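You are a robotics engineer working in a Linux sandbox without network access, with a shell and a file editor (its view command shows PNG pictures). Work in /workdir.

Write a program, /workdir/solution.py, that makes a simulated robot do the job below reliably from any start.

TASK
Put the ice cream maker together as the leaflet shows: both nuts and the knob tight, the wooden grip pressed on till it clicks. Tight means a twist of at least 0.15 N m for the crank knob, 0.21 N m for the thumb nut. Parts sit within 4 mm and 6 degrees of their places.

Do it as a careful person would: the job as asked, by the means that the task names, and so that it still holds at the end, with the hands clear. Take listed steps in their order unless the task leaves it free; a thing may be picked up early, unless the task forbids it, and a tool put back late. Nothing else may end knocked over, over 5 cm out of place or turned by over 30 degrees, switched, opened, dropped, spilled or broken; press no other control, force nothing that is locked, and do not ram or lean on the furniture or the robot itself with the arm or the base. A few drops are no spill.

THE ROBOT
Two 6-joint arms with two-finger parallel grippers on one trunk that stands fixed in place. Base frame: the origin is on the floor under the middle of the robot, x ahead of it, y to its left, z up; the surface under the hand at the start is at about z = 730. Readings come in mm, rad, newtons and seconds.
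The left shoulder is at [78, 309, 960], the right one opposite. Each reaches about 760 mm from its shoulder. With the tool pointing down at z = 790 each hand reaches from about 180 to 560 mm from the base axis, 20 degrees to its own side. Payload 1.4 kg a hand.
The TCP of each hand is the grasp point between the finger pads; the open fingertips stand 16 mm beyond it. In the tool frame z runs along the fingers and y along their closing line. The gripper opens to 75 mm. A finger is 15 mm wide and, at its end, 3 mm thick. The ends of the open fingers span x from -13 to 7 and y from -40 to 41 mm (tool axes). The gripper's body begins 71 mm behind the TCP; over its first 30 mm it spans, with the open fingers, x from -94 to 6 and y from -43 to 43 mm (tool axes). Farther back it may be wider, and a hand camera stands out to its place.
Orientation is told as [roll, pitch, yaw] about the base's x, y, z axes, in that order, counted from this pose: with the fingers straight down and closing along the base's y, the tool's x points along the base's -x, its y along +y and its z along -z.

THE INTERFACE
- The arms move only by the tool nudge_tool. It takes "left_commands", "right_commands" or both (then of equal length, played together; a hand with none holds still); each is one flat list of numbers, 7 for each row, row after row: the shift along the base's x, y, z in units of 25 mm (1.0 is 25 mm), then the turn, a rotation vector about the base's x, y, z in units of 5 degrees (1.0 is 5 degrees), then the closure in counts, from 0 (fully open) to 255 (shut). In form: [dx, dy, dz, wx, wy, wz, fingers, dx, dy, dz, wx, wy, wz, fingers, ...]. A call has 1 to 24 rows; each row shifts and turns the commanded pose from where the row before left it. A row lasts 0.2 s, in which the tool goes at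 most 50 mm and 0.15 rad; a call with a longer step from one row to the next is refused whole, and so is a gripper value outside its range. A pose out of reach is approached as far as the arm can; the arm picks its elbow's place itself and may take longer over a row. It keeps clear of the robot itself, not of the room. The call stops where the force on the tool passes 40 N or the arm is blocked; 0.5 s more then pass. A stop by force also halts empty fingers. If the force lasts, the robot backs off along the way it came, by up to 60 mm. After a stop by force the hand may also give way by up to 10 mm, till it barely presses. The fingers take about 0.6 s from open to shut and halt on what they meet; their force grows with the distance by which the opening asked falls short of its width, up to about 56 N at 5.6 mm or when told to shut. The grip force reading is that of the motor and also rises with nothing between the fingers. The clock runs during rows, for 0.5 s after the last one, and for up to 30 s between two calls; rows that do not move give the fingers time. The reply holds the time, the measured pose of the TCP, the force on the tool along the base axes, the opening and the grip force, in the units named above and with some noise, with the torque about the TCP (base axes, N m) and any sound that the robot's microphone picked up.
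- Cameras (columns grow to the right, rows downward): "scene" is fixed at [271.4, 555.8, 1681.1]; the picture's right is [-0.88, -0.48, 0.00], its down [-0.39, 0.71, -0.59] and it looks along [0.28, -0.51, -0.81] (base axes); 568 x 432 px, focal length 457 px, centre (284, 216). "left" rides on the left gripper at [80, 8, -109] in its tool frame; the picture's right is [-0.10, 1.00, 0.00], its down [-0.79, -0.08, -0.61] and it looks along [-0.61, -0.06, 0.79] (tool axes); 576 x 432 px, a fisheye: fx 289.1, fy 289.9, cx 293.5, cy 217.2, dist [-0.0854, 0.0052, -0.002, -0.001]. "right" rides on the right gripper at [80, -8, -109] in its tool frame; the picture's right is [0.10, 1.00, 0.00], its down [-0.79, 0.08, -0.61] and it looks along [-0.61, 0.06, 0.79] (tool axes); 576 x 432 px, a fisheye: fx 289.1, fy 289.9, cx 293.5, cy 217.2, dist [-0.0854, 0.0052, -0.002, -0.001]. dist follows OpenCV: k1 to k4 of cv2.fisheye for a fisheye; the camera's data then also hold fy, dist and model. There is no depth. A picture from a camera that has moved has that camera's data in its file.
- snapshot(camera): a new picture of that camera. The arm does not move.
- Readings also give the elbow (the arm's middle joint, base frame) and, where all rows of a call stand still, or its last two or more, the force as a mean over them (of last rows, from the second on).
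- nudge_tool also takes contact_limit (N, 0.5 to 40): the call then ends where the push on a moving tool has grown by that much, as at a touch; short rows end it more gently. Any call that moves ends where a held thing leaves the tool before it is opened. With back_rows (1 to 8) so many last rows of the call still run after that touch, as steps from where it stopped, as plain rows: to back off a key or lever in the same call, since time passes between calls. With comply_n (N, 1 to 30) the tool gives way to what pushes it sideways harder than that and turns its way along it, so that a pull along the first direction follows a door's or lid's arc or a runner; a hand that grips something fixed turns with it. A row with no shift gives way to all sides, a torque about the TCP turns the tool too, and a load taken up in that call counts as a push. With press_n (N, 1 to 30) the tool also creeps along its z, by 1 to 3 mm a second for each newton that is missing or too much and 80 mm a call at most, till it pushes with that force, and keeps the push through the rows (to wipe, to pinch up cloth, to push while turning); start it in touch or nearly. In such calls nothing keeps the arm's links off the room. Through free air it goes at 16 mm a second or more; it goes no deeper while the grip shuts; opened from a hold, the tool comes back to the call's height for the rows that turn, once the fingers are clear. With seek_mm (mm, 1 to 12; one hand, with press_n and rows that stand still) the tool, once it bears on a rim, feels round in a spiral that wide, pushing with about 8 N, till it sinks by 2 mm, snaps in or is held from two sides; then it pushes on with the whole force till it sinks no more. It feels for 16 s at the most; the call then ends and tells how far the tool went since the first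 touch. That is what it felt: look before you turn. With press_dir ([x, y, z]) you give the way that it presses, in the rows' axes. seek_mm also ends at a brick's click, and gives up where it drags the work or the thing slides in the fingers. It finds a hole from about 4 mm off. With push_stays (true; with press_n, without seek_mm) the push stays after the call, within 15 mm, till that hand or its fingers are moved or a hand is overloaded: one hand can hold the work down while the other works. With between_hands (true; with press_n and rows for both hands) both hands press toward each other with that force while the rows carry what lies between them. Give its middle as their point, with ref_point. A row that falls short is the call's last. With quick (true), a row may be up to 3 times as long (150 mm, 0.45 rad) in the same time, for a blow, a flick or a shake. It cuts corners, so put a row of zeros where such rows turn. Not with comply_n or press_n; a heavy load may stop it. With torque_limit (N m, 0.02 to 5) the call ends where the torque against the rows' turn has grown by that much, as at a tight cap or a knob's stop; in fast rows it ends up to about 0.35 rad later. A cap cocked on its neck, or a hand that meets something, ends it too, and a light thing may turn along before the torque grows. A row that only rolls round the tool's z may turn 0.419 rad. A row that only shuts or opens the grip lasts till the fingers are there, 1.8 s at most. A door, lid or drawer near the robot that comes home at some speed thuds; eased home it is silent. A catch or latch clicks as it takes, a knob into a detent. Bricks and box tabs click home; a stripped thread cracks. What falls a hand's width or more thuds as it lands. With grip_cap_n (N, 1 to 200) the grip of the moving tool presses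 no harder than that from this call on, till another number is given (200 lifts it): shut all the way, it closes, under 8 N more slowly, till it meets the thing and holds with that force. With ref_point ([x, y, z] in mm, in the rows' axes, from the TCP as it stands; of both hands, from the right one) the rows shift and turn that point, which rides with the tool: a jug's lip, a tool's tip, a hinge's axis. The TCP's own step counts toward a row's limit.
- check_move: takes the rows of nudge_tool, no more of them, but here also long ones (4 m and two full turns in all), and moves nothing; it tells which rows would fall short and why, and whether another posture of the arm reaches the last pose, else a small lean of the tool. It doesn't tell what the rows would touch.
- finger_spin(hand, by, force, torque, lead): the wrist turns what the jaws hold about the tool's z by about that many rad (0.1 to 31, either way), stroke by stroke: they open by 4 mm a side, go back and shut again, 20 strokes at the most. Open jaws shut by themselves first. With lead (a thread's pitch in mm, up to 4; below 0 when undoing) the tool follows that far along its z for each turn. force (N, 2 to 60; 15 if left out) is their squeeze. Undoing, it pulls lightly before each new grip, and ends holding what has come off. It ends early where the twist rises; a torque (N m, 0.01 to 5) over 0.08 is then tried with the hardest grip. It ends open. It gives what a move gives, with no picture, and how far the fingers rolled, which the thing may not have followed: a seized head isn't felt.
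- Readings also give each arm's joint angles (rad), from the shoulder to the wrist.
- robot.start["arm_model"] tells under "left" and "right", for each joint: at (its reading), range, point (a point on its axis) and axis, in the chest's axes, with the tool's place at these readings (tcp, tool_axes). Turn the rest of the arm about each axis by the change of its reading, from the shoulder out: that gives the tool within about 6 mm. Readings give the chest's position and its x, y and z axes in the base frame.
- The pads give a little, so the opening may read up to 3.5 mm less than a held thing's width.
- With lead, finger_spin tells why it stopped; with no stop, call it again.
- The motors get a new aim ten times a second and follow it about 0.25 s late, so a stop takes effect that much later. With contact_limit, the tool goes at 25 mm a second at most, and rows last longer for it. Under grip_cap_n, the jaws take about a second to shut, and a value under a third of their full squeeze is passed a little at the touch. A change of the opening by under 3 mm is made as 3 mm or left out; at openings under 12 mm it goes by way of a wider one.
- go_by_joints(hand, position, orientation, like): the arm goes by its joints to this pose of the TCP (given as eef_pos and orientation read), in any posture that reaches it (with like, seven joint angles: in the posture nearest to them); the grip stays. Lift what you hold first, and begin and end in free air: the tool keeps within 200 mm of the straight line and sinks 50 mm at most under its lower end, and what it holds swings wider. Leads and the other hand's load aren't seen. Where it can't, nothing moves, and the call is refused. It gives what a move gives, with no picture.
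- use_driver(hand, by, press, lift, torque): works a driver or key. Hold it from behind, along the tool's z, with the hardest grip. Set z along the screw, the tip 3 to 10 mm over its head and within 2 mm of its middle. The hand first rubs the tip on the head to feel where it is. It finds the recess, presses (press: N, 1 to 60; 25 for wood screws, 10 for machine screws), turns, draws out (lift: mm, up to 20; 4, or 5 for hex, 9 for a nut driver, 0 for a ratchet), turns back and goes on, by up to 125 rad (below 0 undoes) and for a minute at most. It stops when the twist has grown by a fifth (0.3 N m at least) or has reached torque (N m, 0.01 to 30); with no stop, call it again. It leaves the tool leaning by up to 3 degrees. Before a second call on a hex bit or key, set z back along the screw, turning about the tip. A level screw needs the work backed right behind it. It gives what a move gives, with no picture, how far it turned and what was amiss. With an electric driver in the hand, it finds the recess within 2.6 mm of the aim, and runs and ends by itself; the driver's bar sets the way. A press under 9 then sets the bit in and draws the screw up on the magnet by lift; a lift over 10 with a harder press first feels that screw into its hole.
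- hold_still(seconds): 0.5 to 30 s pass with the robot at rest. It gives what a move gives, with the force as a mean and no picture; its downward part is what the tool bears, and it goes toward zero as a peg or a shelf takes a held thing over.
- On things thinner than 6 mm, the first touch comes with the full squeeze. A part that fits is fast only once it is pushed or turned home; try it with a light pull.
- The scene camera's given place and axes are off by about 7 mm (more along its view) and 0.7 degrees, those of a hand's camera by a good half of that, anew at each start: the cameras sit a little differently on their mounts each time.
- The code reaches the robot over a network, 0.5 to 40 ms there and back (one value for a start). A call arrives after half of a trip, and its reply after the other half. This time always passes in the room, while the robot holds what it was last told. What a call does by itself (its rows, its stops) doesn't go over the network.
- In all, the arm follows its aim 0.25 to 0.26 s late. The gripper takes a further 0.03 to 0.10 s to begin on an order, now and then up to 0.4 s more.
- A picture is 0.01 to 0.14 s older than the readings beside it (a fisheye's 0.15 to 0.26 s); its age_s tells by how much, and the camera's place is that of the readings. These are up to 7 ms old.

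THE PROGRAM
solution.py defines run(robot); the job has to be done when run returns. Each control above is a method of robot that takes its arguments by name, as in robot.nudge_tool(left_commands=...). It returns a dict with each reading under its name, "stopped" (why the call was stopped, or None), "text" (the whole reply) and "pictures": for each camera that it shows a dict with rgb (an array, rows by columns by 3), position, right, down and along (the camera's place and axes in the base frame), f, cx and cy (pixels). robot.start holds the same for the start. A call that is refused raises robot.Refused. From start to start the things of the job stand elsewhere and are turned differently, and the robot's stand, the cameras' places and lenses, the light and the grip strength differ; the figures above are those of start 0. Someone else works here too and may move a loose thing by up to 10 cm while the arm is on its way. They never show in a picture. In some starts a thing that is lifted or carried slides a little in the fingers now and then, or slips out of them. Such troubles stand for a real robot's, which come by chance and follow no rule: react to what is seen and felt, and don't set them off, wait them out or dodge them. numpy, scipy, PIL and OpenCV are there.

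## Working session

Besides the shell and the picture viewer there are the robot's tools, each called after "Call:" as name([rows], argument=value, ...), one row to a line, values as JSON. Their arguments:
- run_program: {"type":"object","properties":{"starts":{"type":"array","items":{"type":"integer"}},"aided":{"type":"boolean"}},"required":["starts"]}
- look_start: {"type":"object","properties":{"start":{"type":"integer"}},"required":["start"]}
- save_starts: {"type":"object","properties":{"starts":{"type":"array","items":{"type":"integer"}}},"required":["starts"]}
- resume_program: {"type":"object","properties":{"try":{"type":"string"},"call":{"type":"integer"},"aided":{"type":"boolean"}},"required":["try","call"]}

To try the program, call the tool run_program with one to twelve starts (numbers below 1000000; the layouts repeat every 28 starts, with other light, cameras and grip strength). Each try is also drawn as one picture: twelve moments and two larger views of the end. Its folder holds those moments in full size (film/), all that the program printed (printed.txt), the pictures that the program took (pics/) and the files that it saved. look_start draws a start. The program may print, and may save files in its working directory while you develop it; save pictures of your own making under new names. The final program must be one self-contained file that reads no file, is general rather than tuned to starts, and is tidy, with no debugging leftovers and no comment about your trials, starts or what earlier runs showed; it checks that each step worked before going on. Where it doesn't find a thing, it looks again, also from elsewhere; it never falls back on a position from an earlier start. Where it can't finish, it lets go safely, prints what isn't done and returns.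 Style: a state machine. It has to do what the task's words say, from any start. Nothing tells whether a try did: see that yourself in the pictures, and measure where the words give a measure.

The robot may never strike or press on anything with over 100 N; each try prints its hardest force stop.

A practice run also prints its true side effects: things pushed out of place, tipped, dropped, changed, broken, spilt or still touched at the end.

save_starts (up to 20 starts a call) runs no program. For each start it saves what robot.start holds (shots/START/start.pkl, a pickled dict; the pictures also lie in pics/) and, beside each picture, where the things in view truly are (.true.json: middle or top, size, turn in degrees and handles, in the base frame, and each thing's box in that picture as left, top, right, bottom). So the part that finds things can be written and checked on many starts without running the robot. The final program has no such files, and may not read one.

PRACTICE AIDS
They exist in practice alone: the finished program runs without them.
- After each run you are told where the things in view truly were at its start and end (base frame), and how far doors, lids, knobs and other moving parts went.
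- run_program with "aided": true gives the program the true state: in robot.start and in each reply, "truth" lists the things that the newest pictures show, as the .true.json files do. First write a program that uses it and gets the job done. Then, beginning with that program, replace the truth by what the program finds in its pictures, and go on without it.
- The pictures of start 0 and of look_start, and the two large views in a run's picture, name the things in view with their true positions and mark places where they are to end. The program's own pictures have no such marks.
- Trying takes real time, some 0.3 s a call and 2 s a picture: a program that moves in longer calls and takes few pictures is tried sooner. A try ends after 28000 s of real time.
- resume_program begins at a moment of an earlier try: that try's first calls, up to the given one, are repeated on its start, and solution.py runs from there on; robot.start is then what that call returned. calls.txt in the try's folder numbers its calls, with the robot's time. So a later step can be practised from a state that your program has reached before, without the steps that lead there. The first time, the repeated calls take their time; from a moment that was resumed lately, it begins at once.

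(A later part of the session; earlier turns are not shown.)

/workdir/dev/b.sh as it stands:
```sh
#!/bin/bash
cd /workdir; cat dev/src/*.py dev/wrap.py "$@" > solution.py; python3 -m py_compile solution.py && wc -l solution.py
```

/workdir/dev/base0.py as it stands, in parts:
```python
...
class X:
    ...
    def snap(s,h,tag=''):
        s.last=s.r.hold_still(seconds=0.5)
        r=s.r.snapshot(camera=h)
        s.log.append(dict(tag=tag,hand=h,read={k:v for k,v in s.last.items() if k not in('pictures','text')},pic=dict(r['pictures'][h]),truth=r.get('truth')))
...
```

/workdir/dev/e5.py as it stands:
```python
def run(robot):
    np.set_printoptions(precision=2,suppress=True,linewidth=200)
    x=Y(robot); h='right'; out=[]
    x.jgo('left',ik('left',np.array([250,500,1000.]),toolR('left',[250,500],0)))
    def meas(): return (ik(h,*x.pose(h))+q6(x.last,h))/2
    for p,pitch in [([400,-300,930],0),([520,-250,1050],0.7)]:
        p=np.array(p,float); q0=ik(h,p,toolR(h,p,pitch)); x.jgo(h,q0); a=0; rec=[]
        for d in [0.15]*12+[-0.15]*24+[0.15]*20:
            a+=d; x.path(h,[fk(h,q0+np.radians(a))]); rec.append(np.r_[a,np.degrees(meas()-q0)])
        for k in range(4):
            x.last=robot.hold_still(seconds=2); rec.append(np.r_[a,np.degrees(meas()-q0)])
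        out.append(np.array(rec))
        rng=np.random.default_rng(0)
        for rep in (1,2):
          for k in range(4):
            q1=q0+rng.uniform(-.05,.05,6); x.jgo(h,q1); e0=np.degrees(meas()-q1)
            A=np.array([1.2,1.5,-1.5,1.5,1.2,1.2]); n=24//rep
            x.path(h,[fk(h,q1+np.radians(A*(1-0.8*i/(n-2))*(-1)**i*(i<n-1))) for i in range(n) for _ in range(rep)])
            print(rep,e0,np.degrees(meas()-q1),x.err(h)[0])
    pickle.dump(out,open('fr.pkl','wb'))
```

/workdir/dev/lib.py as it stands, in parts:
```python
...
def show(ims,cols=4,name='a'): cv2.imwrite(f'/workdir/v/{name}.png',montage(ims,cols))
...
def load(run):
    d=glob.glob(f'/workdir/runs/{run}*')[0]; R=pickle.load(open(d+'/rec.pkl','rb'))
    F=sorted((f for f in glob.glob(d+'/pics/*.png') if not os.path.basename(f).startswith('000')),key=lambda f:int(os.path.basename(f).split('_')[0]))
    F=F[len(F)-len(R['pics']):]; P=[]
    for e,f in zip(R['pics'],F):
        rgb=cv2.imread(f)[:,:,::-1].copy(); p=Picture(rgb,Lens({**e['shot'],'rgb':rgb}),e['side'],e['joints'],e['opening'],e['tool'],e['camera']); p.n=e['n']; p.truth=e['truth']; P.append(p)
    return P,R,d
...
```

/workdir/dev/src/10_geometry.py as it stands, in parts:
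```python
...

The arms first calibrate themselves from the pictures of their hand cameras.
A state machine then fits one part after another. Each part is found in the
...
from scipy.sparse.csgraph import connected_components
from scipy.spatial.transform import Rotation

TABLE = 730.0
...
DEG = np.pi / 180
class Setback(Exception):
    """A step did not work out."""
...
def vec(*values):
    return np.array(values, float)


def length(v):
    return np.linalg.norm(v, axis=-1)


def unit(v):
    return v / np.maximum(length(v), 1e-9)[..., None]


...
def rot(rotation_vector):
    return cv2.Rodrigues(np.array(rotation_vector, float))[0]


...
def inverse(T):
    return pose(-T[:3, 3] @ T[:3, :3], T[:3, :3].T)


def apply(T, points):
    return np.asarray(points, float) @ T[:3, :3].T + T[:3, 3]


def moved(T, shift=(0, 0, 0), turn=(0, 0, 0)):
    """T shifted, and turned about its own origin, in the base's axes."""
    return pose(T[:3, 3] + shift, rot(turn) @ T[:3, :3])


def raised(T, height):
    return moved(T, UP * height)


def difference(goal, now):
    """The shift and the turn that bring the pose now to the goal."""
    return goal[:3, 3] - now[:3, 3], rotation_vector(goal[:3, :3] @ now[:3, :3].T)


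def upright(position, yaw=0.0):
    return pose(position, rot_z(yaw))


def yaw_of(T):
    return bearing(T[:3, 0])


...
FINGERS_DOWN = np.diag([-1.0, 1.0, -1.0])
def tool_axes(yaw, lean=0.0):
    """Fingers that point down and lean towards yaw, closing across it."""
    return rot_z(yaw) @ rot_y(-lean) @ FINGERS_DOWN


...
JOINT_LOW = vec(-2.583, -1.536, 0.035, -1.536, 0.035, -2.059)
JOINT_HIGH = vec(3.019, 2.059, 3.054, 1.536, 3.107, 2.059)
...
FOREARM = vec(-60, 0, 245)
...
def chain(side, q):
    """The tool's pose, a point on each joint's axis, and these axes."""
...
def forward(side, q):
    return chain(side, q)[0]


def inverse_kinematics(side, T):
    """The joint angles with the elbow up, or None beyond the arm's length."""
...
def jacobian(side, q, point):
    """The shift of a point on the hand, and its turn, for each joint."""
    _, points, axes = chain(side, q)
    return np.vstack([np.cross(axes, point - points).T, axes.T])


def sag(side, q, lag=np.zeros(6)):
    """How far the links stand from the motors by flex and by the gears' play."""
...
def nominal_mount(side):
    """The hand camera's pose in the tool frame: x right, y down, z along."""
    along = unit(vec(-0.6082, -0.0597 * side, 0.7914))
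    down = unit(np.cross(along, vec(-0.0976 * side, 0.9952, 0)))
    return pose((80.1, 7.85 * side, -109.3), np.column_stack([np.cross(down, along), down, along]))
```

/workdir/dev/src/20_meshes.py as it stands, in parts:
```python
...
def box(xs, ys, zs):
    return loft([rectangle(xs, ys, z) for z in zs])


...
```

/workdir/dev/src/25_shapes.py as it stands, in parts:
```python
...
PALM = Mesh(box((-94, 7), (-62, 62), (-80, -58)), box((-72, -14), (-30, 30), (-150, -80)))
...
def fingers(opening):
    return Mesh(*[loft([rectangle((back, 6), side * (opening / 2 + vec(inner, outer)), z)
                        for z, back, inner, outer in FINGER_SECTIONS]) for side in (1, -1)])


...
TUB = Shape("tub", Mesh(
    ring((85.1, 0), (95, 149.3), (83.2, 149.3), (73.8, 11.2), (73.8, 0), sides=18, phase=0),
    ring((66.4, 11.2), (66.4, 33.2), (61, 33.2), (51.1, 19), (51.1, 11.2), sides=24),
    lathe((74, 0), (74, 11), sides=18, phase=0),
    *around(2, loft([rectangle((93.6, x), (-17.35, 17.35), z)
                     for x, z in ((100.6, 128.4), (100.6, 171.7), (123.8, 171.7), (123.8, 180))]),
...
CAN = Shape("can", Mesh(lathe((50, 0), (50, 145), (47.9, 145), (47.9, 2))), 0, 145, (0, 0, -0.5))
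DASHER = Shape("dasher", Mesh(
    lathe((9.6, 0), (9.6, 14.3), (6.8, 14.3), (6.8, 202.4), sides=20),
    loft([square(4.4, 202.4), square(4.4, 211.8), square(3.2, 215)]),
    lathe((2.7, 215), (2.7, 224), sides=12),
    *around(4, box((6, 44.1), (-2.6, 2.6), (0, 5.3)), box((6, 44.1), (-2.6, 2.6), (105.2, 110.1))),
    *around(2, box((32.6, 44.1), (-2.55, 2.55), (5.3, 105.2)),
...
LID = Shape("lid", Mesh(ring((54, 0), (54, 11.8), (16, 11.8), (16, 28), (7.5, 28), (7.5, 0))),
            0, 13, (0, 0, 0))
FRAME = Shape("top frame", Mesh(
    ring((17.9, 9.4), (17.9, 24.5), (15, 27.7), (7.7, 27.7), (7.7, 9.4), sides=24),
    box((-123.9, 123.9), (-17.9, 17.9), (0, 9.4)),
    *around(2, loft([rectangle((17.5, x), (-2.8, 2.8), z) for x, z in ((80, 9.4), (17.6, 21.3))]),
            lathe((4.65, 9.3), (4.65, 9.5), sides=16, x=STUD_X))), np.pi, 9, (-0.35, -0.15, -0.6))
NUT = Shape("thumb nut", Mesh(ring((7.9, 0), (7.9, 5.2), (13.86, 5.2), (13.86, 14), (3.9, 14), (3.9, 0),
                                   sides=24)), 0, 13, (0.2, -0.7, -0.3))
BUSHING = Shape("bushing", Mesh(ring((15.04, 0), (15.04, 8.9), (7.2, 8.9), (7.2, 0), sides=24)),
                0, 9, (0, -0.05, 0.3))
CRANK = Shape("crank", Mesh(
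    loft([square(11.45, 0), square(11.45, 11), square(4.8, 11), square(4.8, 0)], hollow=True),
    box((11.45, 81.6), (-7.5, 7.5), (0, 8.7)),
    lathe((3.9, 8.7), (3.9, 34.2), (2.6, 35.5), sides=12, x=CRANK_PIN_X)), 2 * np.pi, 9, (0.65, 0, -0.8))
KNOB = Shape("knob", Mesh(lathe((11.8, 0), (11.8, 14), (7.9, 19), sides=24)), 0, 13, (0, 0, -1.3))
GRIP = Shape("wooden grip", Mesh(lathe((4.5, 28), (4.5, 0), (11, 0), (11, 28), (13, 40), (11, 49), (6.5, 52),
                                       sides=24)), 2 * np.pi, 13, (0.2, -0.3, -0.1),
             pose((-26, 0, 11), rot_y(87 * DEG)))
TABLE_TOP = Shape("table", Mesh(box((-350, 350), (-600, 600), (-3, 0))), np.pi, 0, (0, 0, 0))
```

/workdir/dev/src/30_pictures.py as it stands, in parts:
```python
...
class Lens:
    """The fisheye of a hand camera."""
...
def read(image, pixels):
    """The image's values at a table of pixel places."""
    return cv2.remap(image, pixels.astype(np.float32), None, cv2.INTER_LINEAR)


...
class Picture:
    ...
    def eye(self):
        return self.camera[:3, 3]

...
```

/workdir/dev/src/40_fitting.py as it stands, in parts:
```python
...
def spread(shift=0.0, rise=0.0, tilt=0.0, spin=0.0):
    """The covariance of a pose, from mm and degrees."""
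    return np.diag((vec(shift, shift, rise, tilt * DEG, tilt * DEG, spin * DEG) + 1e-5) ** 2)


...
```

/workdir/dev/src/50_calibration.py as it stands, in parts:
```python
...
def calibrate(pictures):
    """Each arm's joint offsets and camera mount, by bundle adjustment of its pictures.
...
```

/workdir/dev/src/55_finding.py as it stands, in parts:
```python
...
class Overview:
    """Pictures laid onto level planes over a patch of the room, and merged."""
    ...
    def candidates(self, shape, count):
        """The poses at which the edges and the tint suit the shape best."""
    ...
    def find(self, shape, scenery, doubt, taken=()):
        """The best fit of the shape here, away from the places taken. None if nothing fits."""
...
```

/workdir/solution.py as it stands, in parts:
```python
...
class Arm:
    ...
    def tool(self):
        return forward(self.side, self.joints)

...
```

```bash
cd /workdir/dev; python3 - <<'E'
s=open('src/10_geometry.py').read()
s=s.replace("from scipy.spatial.transform","from scipy.spatial import cKDTree\nfrom scipy.spatial.transform")
open('src/10_geometry.py','w').write(s)
s=open('src/25_shapes.py').read()
s=s.replace("box((-350, 350), (-600, 600), (-3, 0))","box((-347, 347), (-598, 598), (-1, 0))")
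open('src/25_shapes.py','w').write(s)
E
cat > src/60_arms.py <<'E'


# -------------------------------------------------------------------- arms

ROW_SHIFT, ROW_TURN = 45.0, 0.14
STRAIGHT_ELBOW = np.arctan2(-FOREARM[0], FOREARM[2])
FRICTION = vec(0.25, 0.8, 0.3, 0.4, 0.4, 0.3) * DEG


class Arm:
    """One arm. Poses and joints are true ones; aim and motors are the motors' angles."""

    def __init__(self, rig, name, side):
        self.rig, self.name, self.side = rig, name, side
        self.offsets, self.mount = np.zeros(6), nominal_mount(side)
        self.closure = 0
        self.take_readings()
        self.aim = self.motors

    def take_readings(self):
        """Takes the joint readings, made finer with the reading of the tool's pose."""
        q, position, angles, self.opening, self.force, self.torque = (
            np.array(self.rig.readings[f"{self.name}_{key}"], float) for key in
            ("joint angles", "eef_pos", "orientation", "gripper_width", "ft_force", "torque"))
        q, self.opening = np.delete(q, 2), float(self.opening)
        T = pose(position, Rotation.from_euler("xyz", angles).as_matrix() @ FINGERS_DOWN)
        weights = vec(5, 5, 5, 1000, 1000, 1000)
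        J = weights[:, None] * jacobian(self.side, q, position)
        miss = weights * np.concatenate(difference(T, forward(self.side, q)))
        self.motors = q + np.linalg.solve(J.T @ J + 1e6 * np.eye(6), J.T @ miss)

    @property
    def joints(self):
        q = self.motors + self.offsets
        return q + sag(self.side, q, self.motors - self.aim)

    @property
    def pose(self):
        return self.pose_at(self.joints)

    def pose_at(self, q):
        return self.rig.stand @ forward(self.side, q)

    def leeway(self, q):
        """How far these angles are from the joints' ends and from a straight elbow."""
        motors = q - self.offsets
        return min(*motors - JOINT_LOW, *JOINT_HIGH - motors, motors[2] - STRAIGHT_ELBOW - 10 * DEG)

    def angles_for(self, T, leeway=0.0):
        """The joint angles for this pose of the tool, or None if it is out of reach."""
        q = inverse_kinematics(self.side, inverse(self.rig.stand) @ T)
        return q if q is not None and self.leeway(q) >= leeway else None

    def motors_for(self, goal):
        """The motors' angles for true joint angles or for a pose of the tool."""
        q = goal if goal.ndim == 1 else self.angles_for(goal)
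        if q is None:
            raise Setback(f"a pose is out of the {self.name} arm's reach")
        return q - self.offsets - sag(self.side, q)

    def rows(self, aims):
        poses = [forward(self.side, q) for q in (self.aim, *aims)]
        steps = [difference(b, a) for a, b in zip(poses, poses[1:])]
        return [float(v) for shift, turn in steps for v in (*shift / 25, *turn / (5 * DEG), self.closure)]

    def send(self, aims, **options):
        """Takes the motors through these angles, one in each row. Returns why it stopped."""
        for start in range(0, len(aims), 24):
            batch = aims[start:start + 24]
            stopped = self.rig.call("nudge_tool", **{f"{self.name}_commands": self.rows(batch)}, **options)
            self.aim = self.motors if stopped or "press_n" in options else batch[-1]
            if stopped:
                return stopped
        return None

    def paced(self, aims, speed):
        """Rows along a line through these angles that start and end gently."""
        aims = np.array([self.aim, *aims])
        aims = np.vstack([aims[:1], *[np.linspace(a, b, 5)[1:] for a, b in zip(aims, aims[1:])]])
        poses = [forward(self.side, q) for q in aims]
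        steps = [difference(b, a) for a, b in zip(poses, poses[1:])]
        spans = np.cumsum([0] + [max(length(s) / ROW_SHIFT, length(t) / ROW_TURN, 1e-6) for s, t in steps])
        count = int(spans[-1] / speed) + 3
        paces = np.minimum(np.minimum(np.arange(1, count + 1), np.arange(count, 0, -1)), 2.5)
        at = np.cumsum(paces) / paces.sum() * spans[-1]
        return list(np.column_stack([np.interp(at, spans, column) for column in aims.T]))

    def swing(self, *path, speed=1.0):
        """Goes by the joints through these true angles."""
        stopped = self.send(self.paced([self.motors_for(q) for q in path], speed))
        if stopped:
            raise Setback(f"the {self.name} arm was stopped: {stopped}")

    def line(self, start, goal):
        """The motors' angles along a straight line of the tool, with its start."""
        shift, turn = difference(goal, start)
        count = int(max(length(shift) / 10, length(turn) / 0.05)) + 2
        return np.array([self.motors_for(moved(start, k * shift, k * turn)) for k in np.linspace(0, 1, count)])

    def grip(self, width, force=200.0):
        """Opens to this width, or shuts with this force."""
        self.closure = float(np.clip(255 * (1 - width / 75), 0, 255))
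        self.send([self.aim] * 2, grip_cap_n=force)

    def look(self):
        self.rig.call("hold_still", seconds=0.5)
        shot = self.rig.robot.snapshot(camera=self.name)["pictures"][self.name]
        return Picture(shot["rgb"], Lens(shot), self.side, self.joints, self.opening,
                       self.pose, self.pose @ self.mount)


class Rig:
    """The robot with its newest readings. Its stand levels the base frame with the table."""

    def __init__(self, robot):
        self.robot, self.readings, self.stand = robot, robot.start, pose()
        self.arms = [Arm(self, "left", 1), Arm(self, "right", -1)]

    def call(self, control, **arguments):
        try:
            self.readings = getattr(self.robot, control)(**arguments)
        except self.robot.Refused as refusal:
            raise Setback(f"{control} was refused: {refusal}") from None
        for arm in self.arms:
            arm.take_readings()
        return self.readings["stopped"]
E
cat > src/70_world.py <<'E'


# ------------------------------------------------------------------- world

@dataclass(eq=False)
class Part:
    """A part and its pose in the frame of its carrier: a hand, another part or none."""
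    shape: Shape
    local: np.ndarray
    carrier: object = None

    @property
    def pose(self):
        return self.local if self.carrier is None else self.carrier.pose @ self.local

    def put(self, T, carrier):
        self.carrier = carrier
        self.local = T if carrier is None else inverse(carrier.pose) @ T

    @property
    def skin(self):
        return apply(self.pose, self.shape.mesh.skin(4))


def balls(points, radius):
    return np.column_stack([points, np.full(len(points), radius)])


@lru_cache(None)
def hand_balls(opening):
    """The hand, its camera and its wrist as balls in the tool frame."""
    return np.vstack([balls(fingers(opening).skin(6), 4), balls(PALM.skin(14), 10),
                      [(80, 0, -112, 30), (45, 0, -110, 25), (15, 0, -100, 25), (-44, 0, -166, 48)]])


def arm_balls(arm, q, on_hand):
    """The arm at these angles as balls, with those that its hand bears."""
    T, points, _ = chain(arm.side, q)
    links = np.vstack([np.linspace(points[2], points[3], 5), points[3:5].mean(0)])
    links = apply(arm.rig.stand, np.vstack([apply(T, on_hand[:, :3]), links]))
    return np.column_stack([links, np.r_[on_hand[:, 3], [48] * 6]])


SHELL = unit(np.array([way for way in itertools.product((-1.0, 0, 1), repeat=3) if any(way)]))


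class Space:
    """The room that one arm has to move in, with its fingers and its load."""

    def __init__(self, arm, points, opening, load=None):
        self.arm, self.tree = arm, cKDTree(points, balanced_tree=False)
        self.on_hand = hand_balls(round(opening))
        if load is not None:
            self.on_hand = np.vstack([self.on_hand, balls(apply(load.local, load.shape.mesh.skin(9)), 4)])

    def clearance(self, q):
        body = arm_balls(self.arm, q, self.on_hand)
        gaps, small = body[:, 2] - TABLE, body[:, 3] <= 10
        for chosen, reach in ((small, 42), (~small, 80)):
            distances = self.tree.query(body[chosen, :3], distance_upper_bound=reach)[0]
            gaps[chosen] = np.minimum(gaps[chosen], distances)
        return min((gaps - body[:, 3]).min(), 32)

    def is_free(self, a, b, margin):
        count = int(abs(b - a) @ vec(500, 500, 450, 280, 200, 130) / 22) + 1
        shares = np.random.default_rng(0).permutation(count) / count
        return all(self.clearance(b + share * (a - b)) >= margin for share in shares)

    def path(self, goal):
        """Joint angles that lead to the goal, clear of everything and with the hand's pitch kept."""
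        start, chance = self.arm.joints, np.random.default_rng(1)
        margin = min(22, self.clearance(start) - 3, self.clearance(goal) - 3)
        for size in np.linspace(0, 35 * DEG, 400):
            steps = chance.normal((0, -0.6, -0.3, 0, 0, 0), (0.4, 0.5, 0.7, 0, 0, 0), (2, 6)) * size
            steps[:, 3] = -steps[:, 1] - steps[:, 2]
            shares = chance.uniform(0, 0.3, 2)[:, None]
            vias = np.array([start, goal]) + shares * (goal - start) * [[1], [-1]] + steps
            path = [start, *vias, goal]
            if (all(self.arm.leeway(q) > 0 and self.clearance(q) >= margin for q in vias)
                    and all(self.is_free(a, b, margin) for a, b in zip(path, path[1:]))):
                return path[1:]
        raise Setback(f"the {self.arm.name} arm finds no free way")


class World:
    """What is known of the table, the parts and the other things in the room."""

    def __init__(self, rig):
        self.rig, self.parts = rig, []
        self.table, self.clutter = None, np.zeros((0, 3))

    def part(self, shape):
        return next(part for part in self.parts if part.shape is shape)

    def load_of(self, arm):
        return next((part for part in self.parts if part.carrier is arm), None)

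    def scenery(self, *but):
        return [(part.shape.mesh, part.pose) for part in self.parts if part not in but]

    def space(self, arm, opening, load=None, but=(), alone=False):
        """The room for this arm. Alone, it takes the other arm to have made way."""
        points = [part.skin for part in self.parts if part is not load and part not in but]
        points.append((self.clutter[:, None] + 35 * SHELL).reshape(-1, 3))
        for other in self.rig.arms:
            if other is not arm and not alone:
                body = arm_balls(other, other.joints, hand_balls(round(other.opening)))
                big = body[body[:, 3] > 10]
                points += [body[:, :3], (big[:, None, :3] + big[:, None, 3:] * SHELL).reshape(-1, 3)]
        return Space(arm, np.vstack(points), opening, load)

    def on_table(self, points):
        """How far these points lie within the table's edge."""
        inside = TABLE_TOP.mesh.vertices.max(0) - abs(apply(inverse(self.table), points))
        return inside[..., :2].min(-1)

    def level(self, plane, pictures):
        """Changes the base frame so that this pose's plane becomes the table top."""
        change = upright((*plane[:2, 3], TABLE), yaw_of(plane)) @ inverse(plane)
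        self.rig.stand = change @ self.rig.stand
        self.table, self.clutter = change @ self.table, apply(change, self.clutter)
        for picture in pictures:
            picture.tool, picture.camera = change @ picture.tool, change @ picture.camera
        for part in self.parts:
            part.local = change @ part.local

    def find_table(self, pictures):
        _, T = next(Overview(pictures, [], (-150, -900), (1400, 1100), 8).candidates(TABLE_TOP, 1))
        result = fit(TABLE_TOP.mesh, T, spread(6, 6, 1, 0.7), pictures)
        if result.support < 0.25:
            raise Setback("the table is not found")
        self.table = result.pose
        self.level(self.table, pictures)

    def find_parts(self, shapes, pictures):
        """Adds a part for each of these shapes that the pictures show."""
        corners = apply(self.table, TABLE_TOP.mesh.vertices)[:, :2]
        overview = Overview(pictures, [], np.maximum(corners.min(0), (100, -750)), np.minimum(corners.max(0), (950, 850)))
        for shape in shapes:
            result = overview.find(shape, self.scenery(), spread(2.5, 2.5, 0.3, 4),
                                   [part.pose[:3, 3] for part in self.parts])
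            if result:
                self.parts.append(Part(shape, result.pose))

    def level_on_parts(self, pictures):
        """Takes the plane that the parts stand on for the table top."""
        feet = np.array([(part.pose @ inverse(part.shape.rest))[:3, 3] for part in self.parts])
        middle = feet.mean(0)
        level, height = (feet - middle)[:, :2], (feet - middle)[:, 2]
        slope = np.linalg.solve(level.T @ level + 200 ** 2 * np.eye(2), level.T @ height)
        self.level(pose(middle, rot((slope[1], -slope[0], 0))), pictures)
        over = self.clutter[(self.clutter[:, 2] > TABLE + 15) & (length(self.clutter - middle) < 1200)]
        self.clutter = over[cKDTree(np.vstack([part.skin for part in self.parts])).query(over)[0] > 25]
E
cat > wrap.py <<'E'


# ======== dev wrapper ========
import pickle as _pickle, time as _time, traceback as _tb, os as _os
np.set_printoptions(precision=2, suppress=True, linewidth=200)
class Recorder:
    def __init__(s, robot):
        s._r = robot; s.start = robot.start; s.Refused = robot.Refused; s.n = 0; s.log = []; s.truth = None; s.pics = 0; s.wall = 0; s.t = 0
    def __getattr__(s, name):
        def call(**kw):
            s.n += 1; t0 = _time.time()
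            r = getattr(s._r, name)(**kw); s.wall += _time.time() - t0
            e = {k: v for k, v in r.items() if k != 'pictures'}; s.t = r.get('time', s.t)
            if name == 'snapshot':
                s.pics += 1; s.truth = r.get('truth')
                e['shot'] = {k: v for k, v in r['pictures'][kw['camera']].items() if k != 'rgb'}
            s.log.append((s.n, name, kw, e))
            return r
        return call
PICS = []; NOTES = []; DEV = {}
_look = Arm.look
def _parts(w):
    ix = lambda c: None if c is None else c.name if isinstance(c, Arm) else w.parts.index(c)
    return [(p.shape.name, p.local, ix(p.carrier), p.pose) for p in w.parts]
def _logged_look(self, *a, **k):
    p = _look(self, *a, **k); R = self.rig.robot
    p.n = R.n; p.truth = R.truth
    PICS.append(dict(n=R.n, k=R.pics, side=p.side, joints=p.joints, opening=p.opening, tool=p.tool, camera=p.camera, truth=R.truth, shot=R.log[-1][3]['shot'], parts=_parts(DEV['world']) if 'world' in DEV else [], fits=[]))
    return p
Arm.look = _logged_look
_fit = fit
def fit(mesh, prior, doubt, pictures, scenery=()):
    r = _fit(mesh, prior, doubt, pictures, scenery)
    names = [s.name for s in globals().values() if isinstance(s, Shape) and s.mesh is mesh]
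    if PICS and names and len(pictures) < 4: PICS[-1]['fits'].append((names[0], prior, r.pose, r.support, r.count))
    return r
def note(*a):
    R = DEV['R']; open('notes.txt', 'a').write(' '.join([f'[{R.n} {R.t:.0f}s]', *[f'{x:.2f}' if isinstance(x, (float, np.floating)) else str(x) for x in a]]) + '\n')
def checkpoint(world, tag, extra=None):
    rig = world.rig; R = rig.robot; rig.call('hold_still', seconds=0.5)
    S = dict(n=R.n, stand=rig.stand, table=world.table, clutter=world.clutter, parts=_parts(world), extra=extra,
             arms=[{k: v for k, v in a.__dict__.items() if k != 'rig'} for a in rig.arms])
    _pickle.dump(S, open(f'state_{R.n}.pkl', 'wb')); note('CHECKPOINT', tag)
def restore(world, path):
    S = _pickle.load(open(path, 'rb')); rig = world.rig; rig.robot.n = S['n']; rig.stand = S['stand']; world.table = S['table']; world.clutter = S['clutter']
    for a, d in zip(rig.arms, S['arms']): a.__dict__.update(d); a.take_readings()
    shapes = {s.name: s for s in globals().values() if isinstance(s, Shape)}
    world.parts = [Part(shapes[n], L) for n, L, c, _ in S['parts']]
    for p, (_, _, c, _) in zip(world.parts, S['parts']): p.carrier = None if c is None else world.parts[c] if isinstance(c, int) else rig.arms[c == 'right']
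    return S['extra']
def dev_run(robot, main):
    R = DEV['R'] = Recorder(robot); t0 = _time.time(); c0 = _time.process_time()
    try: main(R)
    except Exception: print(_tb.format_exc()[-900:]); note(_tb.format_exc())
    _pickle.dump(dict(log=R.log, pics=PICS, notes=NOTES), open('rec.pkl', 'wb'))
    print('calls', R.n, 'pics', R.pics, 'wall %.0f cpu %.0f sim %.0f' % (_time.time() - t0, _time.process_time() - c0, R.t))
E
cat > x_survey.py <<'E'
PARK = vec(-40, -20, 106, 69, 90, 0) * DEG
SURVEY = DEG * np.array([(-30, 12, 75, 78, 74, 28), (-38, 15, 77, 74, 60, 50), (-43, -40, 111, 74, 68, 56), (16, -11, 99, 81, 78, 29), (20, 7, 82, 80, 93, 23),
 (29, 28, 43, 81, 100, -11), (49, -33, 102, 79, 115, -38), (49, -12, 113, 49, 136, -41), (4, 8, 89, 69, 126, -61), (-24, 22, 55, 77, 99, -75)])
def do_survey(world):
    rig = world.rig; P = []
    for a in rig.arms: a.swing(PARK)
    for a in rig.arms:
        for q in SURVEY:
            a.swing(q); P.append(a.look())
        a.swing(PARK)
    cal, world.clutter = calibrate(P)
    for a in rig.arms: a.offsets, a.mount = cal[a.side]
    world.find_table(P)
    world.find_parts([TUB, CAN, DASHER, LID, FRAME, NUT, NUT, BUSHING, CRANK, KNOB, GRIP], P)
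    world.level_on_parts(P)
    note([(p.shape.name, *p.pose[:3, 3].round().astype(int).tolist()) for p in world.parts], len(world.clutter))
E
cat > x1.py <<'E'
def main(robot):
    world = DEV['world'] = World(Rig(robot)); do_survey(world); checkpoint(world, 'survey')
def run(robot): dev_run(robot, main)
E
./b.sh dev/x_survey.py dev/x1.py
```

```text
1172 solution.py
```

Call:
run_program(starts=[1], aided=true)

```text
start 1: the program ran to its end; ended at 87 s after 65 calls; force stops 0; side effects: none; picture: runs/013_start1/film.png
truly, at the start (base frame, mm): wooden tub middle [386.0, 239.0, 830.0], turned -88.0 degrees; cream can middle [428.0, 446.0, 802.0], turned 165.0 degrees; dasher middle [706.0, 438.0, 842.0], turned -7.0 degrees; can lid middle [394.0, 655.0, 744.0], turned -6.0 degrees; top frame middle [541.0, -122.0, 744.0], turned 87.0 degrees; white bushing middle [368.0, -225.0, 734.0], turned -146.0 degrees; crank middle [403.0, -30.0, 748.0], turned 123.0 degrees; thumb nut middle [631.0, 299.0, 737.0], turned 93.0 degrees; thumb nut middle [330.0, -37.0, 737.0], turned -127.0 degrees; crank knob middle [331.0, -170.0, 739.0], turned -72.0 degrees; wooden grip middle [474.0, -43.0, 742.0], turned -89.0 degrees
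truly, at the end (base frame, mm): wooden tub middle [386.0, 239.0, 830.0], turned -88.0 degrees; cream can middle [428.0, 446.0, 802.0], turned 165.0 degrees; dasher middle [706.0, 438.0, 842.0], turned -7.0 degrees; can lid middle [394.0, 655.0, 744.0], turned -6.0 degrees; top frame middle [541.0, -122.0, 744.0], turned 87.0 degrees; white bushing middle [368.0, -225.0, 734.0], turned -146.0 degrees; crank middle [403.0, -30.0, 748.0], turned 123.0 degrees; thumb nut middle [631.0, 299.0, 737.0], turned 93.0 degrees; thumb nut middle [330.0, -37.0, 737.0], turned -127.0 degrees; crank knob middle [331.0, -170.0, 739.0], turned -72.0 degrees; wooden grip middle [474.0, -43.0, 742.0], turned -89.0 degrees
calls 65 pics 20 wall 85 cpu 15 sim 87
```

```bash
cd /workdir/dev; cat ../runs/013_start1/notes.txt; tail -2 ../runs/013_start1/calls.txt | cut -c1-200; cat > x2.py <<'E'
def err(a, G):
    s, t = difference(a.pose, G); return f'{s} {t/DEG} q {(a.motors-a.motors_for(G))/DEG}'
def main(robot):
    world = DEV['world'] = World(Rig(robot)); restore(world, '/workdir/runs/013_start1/state_65.pkl'); a = world.rig.arms[0]
    for G in [pose((380, 120, 975), tool_axes(-0.4)), pose((300, 60, 790), tool_axes(-0.9, 0.3))]:
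        a.swing(*world.space(a, 75).path(a.angles_for(raised(G, 15))), speed=0.7)
        goal = a.motors_for(G); back = a.motors_for(raised(G, 10)) - goal; note('back', back / DEG)
        back = np.sign(back) * np.maximum(abs(back), 2 * FRICTION + 0.7 * DEG)
        for prof in ([1, 1, 0.6, 0.3, 0.1, 0], [1, 1, 0], [1, 1, 0.8, 0.6, 0.45, 0.3, 0.2, 0.1, 0.05, 0]):
            aim = goal - np.sign(back) * FRICTION; note('profile', prof)
            for k in range(6):
                a.send([aim + s * back for s in prof]); note(err(a, G)); aim = aim + (goal - a.motors) * (1 if k < 2 else 0.6)
        note('lag', (aim - goal) / DEG)
        for k in range(1, 6):
            G2 = raised(G, -2 * k); a.send([aim + a.motors_for(G2) - goal]); note('on', err(a, G2))
        aim = aim
        for lift in (1, -1):
            aim = goal.copy(); note('dither', lift)
            amp = lift * np.sign(back) * (FRICTION + 0.7 * DEG) * 1.3
            for k in range(5):
                a.send([aim + s * amp for s in [1, 1, -0.85, -0.85, 0.7, 0.7, -0.55, -0.55, 0.42, 0.42, -0.3, -0.3, 0.2, 0.2, -0.1, 0]]); note(err(a, G)); aim = aim + (goal - a.motors) * (1 if k < 2 else 0.6)
            note('lag', (aim - goal) / DEG)
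def run(robot): dev_run(robot, main)
E
./b.sh dev/x2.py
```

```text
[64 72s] [('tub', 387, 228, 732), ('can', 434, 434, 730), ('dasher', 712, 419, 730), ('lid', 404, 644, 730), ('top frame', 535, -138, 730), ('thumb nut', 634, 282, 730), ('thumb nut', 325, -49, 729), ('bushing', 359, -238, 730), ('crank', 417, -73, 730), ('knob', 324, -182, 730), ('wooden grip', 469, -84, 741)] 223
[65 87s] CHECKPOINT survey
64 72.3 s nudge_tool
65 87.0 s hold_still
1176 solution.py
```

Call:
resume_program(try="013_start1", call=65, aided=true)

```text
start 1: the program ran to its end; ended at 87 s after 0 calls; force stops 0; side effects: none; picture: runs/014_start1/film.png
truly, at the start (base frame, mm): wooden tub middle [386.0, 239.0, 830.0], turned -88.0 degrees; cream can middle [428.0, 446.0, 802.0], turned 165.0 degrees; dasher middle [706.0, 438.0, 842.0], turned -7.0 degrees; can lid middle [394.0, 655.0, 744.0], turned -6.0 degrees; top frame middle [541.0, -122.0, 744.0], turned 87.0 degrees; white bushing middle [368.0, -225.0, 734.0], turned -146.0 degrees; crank middle [403.0, -30.0, 748.0], turned 123.0 degrees; thumb nut middle [631.0, 299.0, 737.0], turned 93.0 degrees; thumb nut middle [330.0, -37.0, 737.0], turned -127.0 degrees; crank knob middle [331.0, -170.0, 739.0], turned -72.0 degrees; wooden grip middle [474.0, -43.0, 742.0], turned -89.0 degrees
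truly, at the end (base frame, mm): wooden tub middle [386.0, 239.0, 830.0], turned -88.0 degrees; cream can middle [428.0, 446.0, 802.0], turned 165.0 degrees; dasher middle [706.0, 438.0, 842.0], turned -7.0 degrees; can lid middle [394.0, 655.0, 744.0], turned -6.0 degrees; top frame middle [541.0, -122.0, 744.0], turned 87.0 degrees; white bushing middle [368.0, -225.0, 734.0], turned -146.0 degrees; crank middle [403.0, -30.0, 748.0], turned 123.0 degrees; thumb nut middle [631.0, 299.0, 737.0], turned 93.0 degrees; thumb nut middle [330.0, -37.0, 737.0], turned -127.0 degrees; crank knob middle [331.0, -170.0, 739.0], turned -72.0 degrees; wooden grip middle [474.0, -43.0, 742.0], turned -89.0 degrees
Traceback (most recent call last):
  File "solution.py", line 1150, in dev_run
    try: main(R)
         ~~~~^^^
  File "solution.py", line 1159, in main
    a.swing(*world.space(a, 75).path(a.angles_for(raised(G, 15))), speed=0.7)
             ~~~~~~~~~~~~~~~~~~~~~~~^^^^^^^^^^^^^^^^^^^^^^^^^^^^^
  File "solution.py", line 1016, in path
    margin = min(22, self.clearance(start) - 3, self.clearance(goal) - 3)
                                                ~~~~~~~~~~~~~~^^^^^^
  File "solution.py", line 1001, in clearance
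    body = arm_balls(self.arm, q, self.on_hand)
  File "solution.py", line 982, in arm_balls
    T, points, _ = chain(arm.side, q)
                   ~~~~~^^^^^^^^^^^^^
  File "solution.py", line 152, in chain
    base, turret = arm_base(side), rot_z(-side * q[0])
                                                 ~^^^
TypeError: 'NoneType' object is not subscriptable

calls 65 pics 0 wall 1 cpu 1 sim 0
```

```bash
cd /workdir; cat $(ls -d runs/* | tail -1)/notes.txt | cut -d']' -f2- | tr -s ' '
```

```text
 Traceback (most recent call last):
 File "solution.py", line 1150, in dev_run
 try: main(R)
 ~~~~^^^
 File "solution.py", line 1159, in main
 a.swing(*world.space(a, 75).path(a.angles_for(raised(G, 15))), speed=0.7)
 ~~~~~~~~~~~~~~~~~~~~~~~^^^^^^^^^^^^^^^^^^^^^^^^^^^^^
 File "solution.py", line 1016, in path
 margin = min(22, self.clearance(start) - 3, self.clearance(goal) - 3)
 ~~~~~~~~~~~~~~^^^^^^
 File "solution.py", line 1001, in clearance
 body = arm_balls(self.arm, q, self.on_hand)
 File "solution.py", line 982, in arm_balls
 T, points, _ = chain(arm.side, q)
 ~~~~~^^^^^^^^^^^^^
 File "solution.py", line 152, in chain
)
 ~^^^
TypeError: 'NoneType' object is not subscriptable
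```

```bash
cd /workdir/dev; cat > t.py <<'E'
from lib import *
class R: stand=pose()
a=Arm.__new__(Arm); a.rig=R; a.side=1; a.offsets=np.zeros(6)
for lean,roll in ((0,0),(0,60),(0,90),(10,0),(20,0),(30,0),(45,0),(60,0),(75,0),(90,0)):
    out=[]
    for z in (745,880,940,960,980,1000,1020,1040,1060,1100):
        ok=[d for d in range(100,800,4) if a.angles_for(pose((60+d,300,z),tool_axes(roll*DEG,lean*DEG)),3*DEG) is not None]
        out.append(f'{z}:{min(ok)}-{max(ok)}' if ok else f'{z}:-')
    print(lean,roll,*out)
E
python3 t.py; sed -i 's/pose((380, 120, 975), tool_axes(-0.4))/pose((360, 120, 960), tool_axes(-0.4))/' x2.py; ./b.sh dev/x2.py
```

```text
0 0 745:100-488 880:100-456 940:100-416 960:100-392 980:100-368 1000:120-328 1020:192-256 1040:- 1060:- 1100:-
0 60 745:100-508 880:100-480 940:100-436 960:100-412 980:100-388 1000:140-348 1020:212-276 1040:- 1060:- 1100:-
0 90 745:108-528 880:100-500 940:100-456 960:100-436 980:120-408 1000:160-372 1020:232-296 1040:- 1060:- 1100:-
10 0 745:116-528 880:100-504 940:100-476 960:100-464 980:100-444 1000:100-424 1020:120-396 1040:156-360 1060:236-276 1100:-
20 0 745:156-572 880:100-544 940:100-520 960:100-512 980:100-500 1000:100-488 1020:100-472 1040:112-452 1060:136-428 1100:236-328
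30 0 745:200-612 880:100-592 940:100-568 960:100-560 980:100-548 1000:100-536 1020:100-524 1040:100-508 1060:100-492 1100:144-452
45 0 745:260-668 880:132-656 940:100-636 960:100-628 980:100-620 1000:100-608 1020:100-600 1040:100-584 1060:100-572 1100:100-540
60 0 745:340-712 880:268-712 940:168-700 960:160-692 980:144-684 1000:128-676 1020:124-668 1040:124-660 1060:124-648 1100:124-620
75 0 745:484-740 880:336-752 940:292-744 960:220-740 980:212-736 1000:200-732 1020:188-724 1040:172-716 1060:156-708 1100:152-688
90 0 745:600-740 880:512-768 940:368-772 960:352-768 980:336-768 1000:312-764 1020:240-760 1040:232-756 1060:220-752 1100:192-736
1176 solution.py
```

Call:
resume_program(try="013_start1", call=65, aided=true)

```text
start 1: the program ran to its end; ended at 241 s after 68 calls; force stops 0; side effects: none; picture: runs/015_start1/film.png
truly, at the start (base frame, mm): wooden tub middle [386.0, 239.0, 830.0], turned -88.0 degrees; cream can middle [428.0, 446.0, 802.0], turned 165.0 degrees; dasher middle [706.0, 438.0, 842.0], turned -7.0 degrees; can lid middle [394.0, 655.0, 744.0], turned -6.0 degrees; top frame middle [541.0, -122.0, 744.0], turned 87.0 degrees; white bushing middle [368.0, -225.0, 734.0], turned -146.0 degrees; crank middle [403.0, -30.0, 748.0], turned 123.0 degrees; thumb nut middle [631.0, 299.0, 737.0], turned 93.0 degrees; thumb nut middle [330.0, -37.0, 737.0], turned -127.0 degrees; crank knob middle [331.0, -170.0, 739.0], turned -72.0 degrees; wooden grip middle [474.0, -43.0, 742.0], turned -89.0 degrees
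truly, at the end (base frame, mm): wooden tub middle [386.0, 239.0, 830.0], turned -88.0 degrees; cream can middle [428.0, 446.0, 802.0], turned 165.0 degrees; dasher middle [706.0, 438.0, 842.0], turned -7.0 degrees; can lid middle [394.0, 655.0, 744.0], turned -6.0 degrees; top frame middle [541.0, -122.0, 744.0], turned 87.0 degrees; white bushing middle [368.0, -225.0, 734.0], turned -146.0 degrees; crank middle [403.0, -30.0, 748.0], turned 123.0 degrees; thumb nut middle [631.0, 299.0, 737.0], turned 93.0 degrees; thumb nut middle [330.0, -37.0, 737.0], turned -127.0 degrees; crank knob middle [331.0, -170.0, 739.0], turned -72.0 degrees; wooden grip middle [474.0, -43.0, 742.0], turned -89.0 degrees
calls 133 pics 0 wall 106 cpu 2 sim 241
```

```bash
cd /workdir; cat $(ls -d runs/* | tail -1)/notes.txt | cut -d']' -f2- | tr -s ' '
```

```text
 back [-0.02 0.11 -2.44 2.33 0. -0.02]
 profile [1, 1, 0.6, 0.3, 0.1, 0]
 [ 0.76 0.15 -1.82] [ 0.4 0.49 -0.18] q [ 0.11 0.79 -0.68 0.43 0.04 -0.12]
 [-1.44 1.86 1.44] [ 0.33 -0.27 0.09] q [ 0.08 -0.61 0.57 -0.19 0.34 0.18]
 [-0.66 -0.35 -0.2 ] [ 0.02 0.21 -0.17] q [ 0.07 0.1 -0.08 0.04 -0.16 -0.03]
 [1.41 1.99 1.11] [ 0.3 -0.04 0.27] q [-0.14 0.19 -0.51 0.31 0.21 0.06]
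 [ 0.31 1.38 -0.03] [-0.19 0.05 0.21] q [-0.15 -0.15 0.24 -0.28 -0.27 -0.03]
 [-0.07 1.43 0.42] [ 0.21 0.06 -0.08] q [ 0.02 -0.02 -0.03 0.09 0.07 -0.11]
 profile [1, 1, 0]
 [ 0.89 1.75 -0.31] [0.33 0.23 0.05] q [-0.06 0.36 -0.4 0.3 0.11 -0.09]
 [ 0.63 1.02 -0.43] [ 0.25 -0.05 0.16] q [ 0.06 0.09 -0.03 -0.12 0.17 0.14]
 [-1.05 0.5 -0.41] [-0.07 0.17 -0.05] q [ 0.08 -0.17 0.37 -0.21 -0.22 -0.02]
 [-0.22 1.05 1.22] [-0.04 0.22 -0.03] q [-0.03 0.01 -0.26 0.29 -0.22 -0.14]
 [ 0.67 1.31 -1.45] [0.28 0.07 0.03] q [ 0.01 0.19 0.08 -0.19 0.14 -0.03]
 [ 1.17 1.54 -0.65] [-0.03 0.02 0.09] q [-0.14 0.07 0.05 -0.25 -0.11 -0.13]
 profile [1, 1, 0.8, 0.6, 0.45, 0.3, 0.2, 0.1, 0.05, 0]
 [ 0.01 0.9 -0.31] [ 0.69 0.26 -0.21] q [ 0.17 0.48 -0.56 0.56 0.4 -0.04]
 [-1.24 1.6 -0.57] [-0.15 0.16 0.09] q [-0.09 -0.39 0.75 -0.42 -0.28 -0.05]
 [1.42 0.93 1.02] [0.12 0.02 0.17] q [-0.06 0.28 -0.64 0.3 0.02 0.05]
 [-0.06 1.31 -0.01] [ 0.39 -0.04 -0.21] q [ 0.1 -0.01 0.04 -0.01 0.29 -0.13]
 [ 0.08 1.6 -0.1 ] [0.07 0.1 0.42] q [-0.1 -0.06 0.14 -0.09 -0.06 0.23]
 [-0.33 -0.37 0.58] [ 0.17 0.25 -0.28] q [ 0.15 0.3 -0.53 0.42 -0.05 -0.1 ]
 lag [ 0.11 -1.19 0.71 -0.92 -0.64 0.36]
 on [-0.97 -0.67 0.68] [-0.03 -0.04 -0.07] q [ 0.13 -0.17 0.1 -0.13 -0.09 0.14]
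 on [-1.03 0.93 0.44] [-0.01 0.05 0.12] q [ 0.01 -0.29 0.35 -0.15 -0.11 0.11]
 on [-0.45 0.15 0.96] [-0.1 -0.14 0.1 ] q [ 0.05 -0.29 0.19 -0.24 -0.1 0.15]
 on [-0.65 0.19 1.47] [-0.09 -0.11 0.1 ] q [ 0.05 -0.31 0.11 -0.11 -0.1 0.15]
 on [-0.46 -0.18 1.81] [-0.19 -0.16 0.09] q [ 0.06 -0.32 0.04 -0.12 -0.16 0.16]
 dither 1
 [-0.75 0.74 -0.98] [ 0.29 0.18 -0.35] q [ 0.04 0.06 0.18 0.04 0.12 -0.22]
 [-0.65 -1.8 -1.94] [ 0.25 0.23 -0.17] q [ 0.2 0.41 -0.14 0.02 0.04 0.18]
 [ 1.25 -0.4 -0.42] [-0.2 -0.37 0.12] q [-0.13 -0.12 0.21 -0.42 -0.04 0.07]
 [-1.27 1.34 0.48] [ 0.34 0.22 -0.22] q [-0.06 -0.06 0.04 0.32 0.12 -0.15]
 [-0.21 -0.52 1.94] [-0.21 -0.14 0.01] q [-0.04 -0.21 -0.16 0.07 -0.15 0.06]
 lag [-0.09 -0.24 -0.1 -0.03 -0.12 0.06]
 dither -1
 [ 0. -0.51 -1.74] [ 0.07 -0.07 -0.33] q [ 0.08 0.04 0.33 -0.3 0.07 -0.14]
 [-0.61 -1.05 1.09] [ 0.12 0.02 -0.01] q [ 0.09 0.08 -0.36 0.32 0.05 0.18]
 [ 0.36 2.23 -2.28] [0.08 0.18 0.12] q [-0.25 0.01 0.56 -0.26 -0.04 -0.16]
 [-0.94 -0.83 -0.04] [0.11 0.27 0.03] q [ 0.07 0.2 -0.24 0.26 -0.06 0.14]
 [ 0.07 -0.52 0.07] [ 0.06 -0.15 -0.35] q [ 0.06 -0.02 -0.01 -0.07 0.08 -0.15]
 lag [-0.09 -0.23 -0.15 0.02 -0.1 0.06]
 back [-0.03 -1.51 -0.68 2.19 -0.01 -0.03]
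 profile [1, 1, 0.6, 0.3, 0.1, 0]
 [ 0.41 1.43 -1.85] [0.15 0.3 0.05] q [-0.11 0.38 -0.07 0.02 -0.1 -0.12]
 [-0.13 -0.29 0.37] [-0.08 -0.16 -0.14] q [ 0.19 -0.15 0.14 -0.17 0.09 -0.01]
 [-0.7 2.68 -0.64] [0.49 0.33 0.13] q [-0.04 0.08 -0.01 0.52 0.16 -0.03]
 [ 0.99 -0.03 1.03] [-0.17 -0.08 -0.06] q [-0.02 -0.14 -0.06 0.03 -0.06 -0.11]
 [ 0.88 -0.65 -0.96] [-0.05 -0.1 0.02] q [ 0.09 0.26 -0.11 -0.27 0.09 0.08]
 [ 0.58 -0.4 -0.85] [-0.13 0.17 0.3 ] q [-0. 0.27 -0.16 -0.09 -0.09 0.29]
 profile [1, 1, 0]
 [ 1.48 0.64 -1.95] [ 0.49 -0.12 0.21] q [ 0.1 0.57 -0.34 0.03 0.46 0.1 ]
 [ 2.05 -0.03 1.88] [-0.43 0.11 0.03] q [-0.28 -0.16 -0.27 0.23 -0.43 -0.21]
 [-0.22 0.63 -1.78] [-0.05 -0.01 0.03] q [ 0.1 0.15 0.32 -0.52 0.03 0.05]
 [-0.25 2.07 0.98] [0.24 0.08 0.13] q [-0.01 -0.28 0.11 0.4 0.16 -0. ]
 [ 1.86 -0.4 1.18] [ 0.1 -0.39 -0.09] q [ 0.14 -0.04 -0.27 0.1 0.29 -0.11]
 [-0.48 1.19 -0.05] [-0.39 0.03 -0.08] q [-0.09 -0.33 0.59 -0.5 -0.33 -0.15]
 profile [1, 1, 0.8, 0.6, 0.45, 0.3, 0.2, 0.1, 0.05, 0]
 [-1.89 1.05 -3.44] [ 0.42 0.18 -0.3 ] q [ 0.22 0.46 0.27 -0.3 0.19 -0.09]
 [2.63 0.36 2.29] [-0.33 -0.03 0.26] q [-0.31 -0.22 -0.29 0.27 -0.2 -0.06]
 [-2.03 -0.71 -0.05] [ 0.07 0.13 -0.18] q [ 0.32 -0.07 0.1 0.1 0.05 0.19]
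 [ 0.28 0.39 -0.29] [0.03 0.24 0.12] q [-0.03 0.16 -0.19 0.22 -0.09 0.07]
 [-0.77 -0.12 -0.28] [-0.07 0.15 -0.06] q [ 0.09 0. 0.08 -0.03 -0.1 0.08]
 [1.15 0.56 0.83] [-0.31 -0.16 0.04] q [-0.12 -0.26 0.21 -0.28 -0.1 -0.1 ]
 lag [ 0.18 0.67 0.21 -0.38 0.56 0.31]
 on [-0.56 2.48 -1.9 ] [ 0.55 0.17 -0.03] q [ 0.03 0.27 0.09 0.16 0.29 -0.13]
 on [ 0.19 1.4 -0.11] [ 0.32 -0.07 -0.09] q [ 0.05 -0.01 0.02 0.18 0.29 -0.15]
 on [-0.07 1.22 0.03] [ 0.39 0.01 -0.12] q [ 0.08 0.02 -0.09 0.35 0.29 -0.14]
 on [ 0.06 0.35 -0.33] [ 0.28 -0.1 -0.22] q [ 0.13 0.1 -0.08 0.11 0.28 -0.15]
 on [-0.13 0.15 -0.04] [ 0.34 -0.05 -0.29] q [ 0.16 0.09 -0.18 0.28 0.28 -0.16]
 dither 1
 [-1.41 0.57 -1.4 ] [ 0.09 0.29 -0.41] q [ 0.01 0.16 0.14 -0.02 -0.21 -0.27]
 [ 2.45 -0.12 0.23] [ 0.08 -0.2 0.15] q [-0.1 0.22 -0.41 0.1 0.19 -0.01]
 [-1.9 -0.86 -0.4 ] [-0.02 0.07 -0.12] q [ 0.2 -0.05 0.19 -0.12 -0. 0.22]
 [-0.61 1.1 1.46] [-0.22 -0.15 -0.22] q [-0.07 -0.59 0.53 -0.19 -0.11 -0.22]
 [-0.67 -0.2 -0.26] [ 0.17 -0.04 0.03] q [0.1 0.03 0.01 0.03 0.18 0.19]
 lag [-0.05 -0.02 -0.17 0.08 -0.02 0.17]
 dither -1
 [-1.7 0.75 -0.84] [0.31 0.15 0.01] q [0.09 0.04 0.14 0.14 0.12 0.1 ]
 [-0.04 -0.49 0.6 ] [-0.21 -0.19 -0.34] q [-0.02 -0.21 0.2 -0.26 -0.11 -0.22]
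 [ 1.38 -0.84 -1.5 ] [0.18 0.14 0.25] q [-0.05 0.63 -0.58 0.16 0.07 0.17]
 [-0.69 1.44 -0.58] [ 0.32 0.09 -0.12] q [-0.02 0.02 0.1 0.18 0.08 -0.13]
 [-0.62 -0.72 1.21] [-0.15 -0.46 -0.12] q [ 0.14 -0.45 0.41 -0.4 0.19 0.09]
 lag [-0.11 0.05 -0.29 0.16 -0.21 0.04]
```

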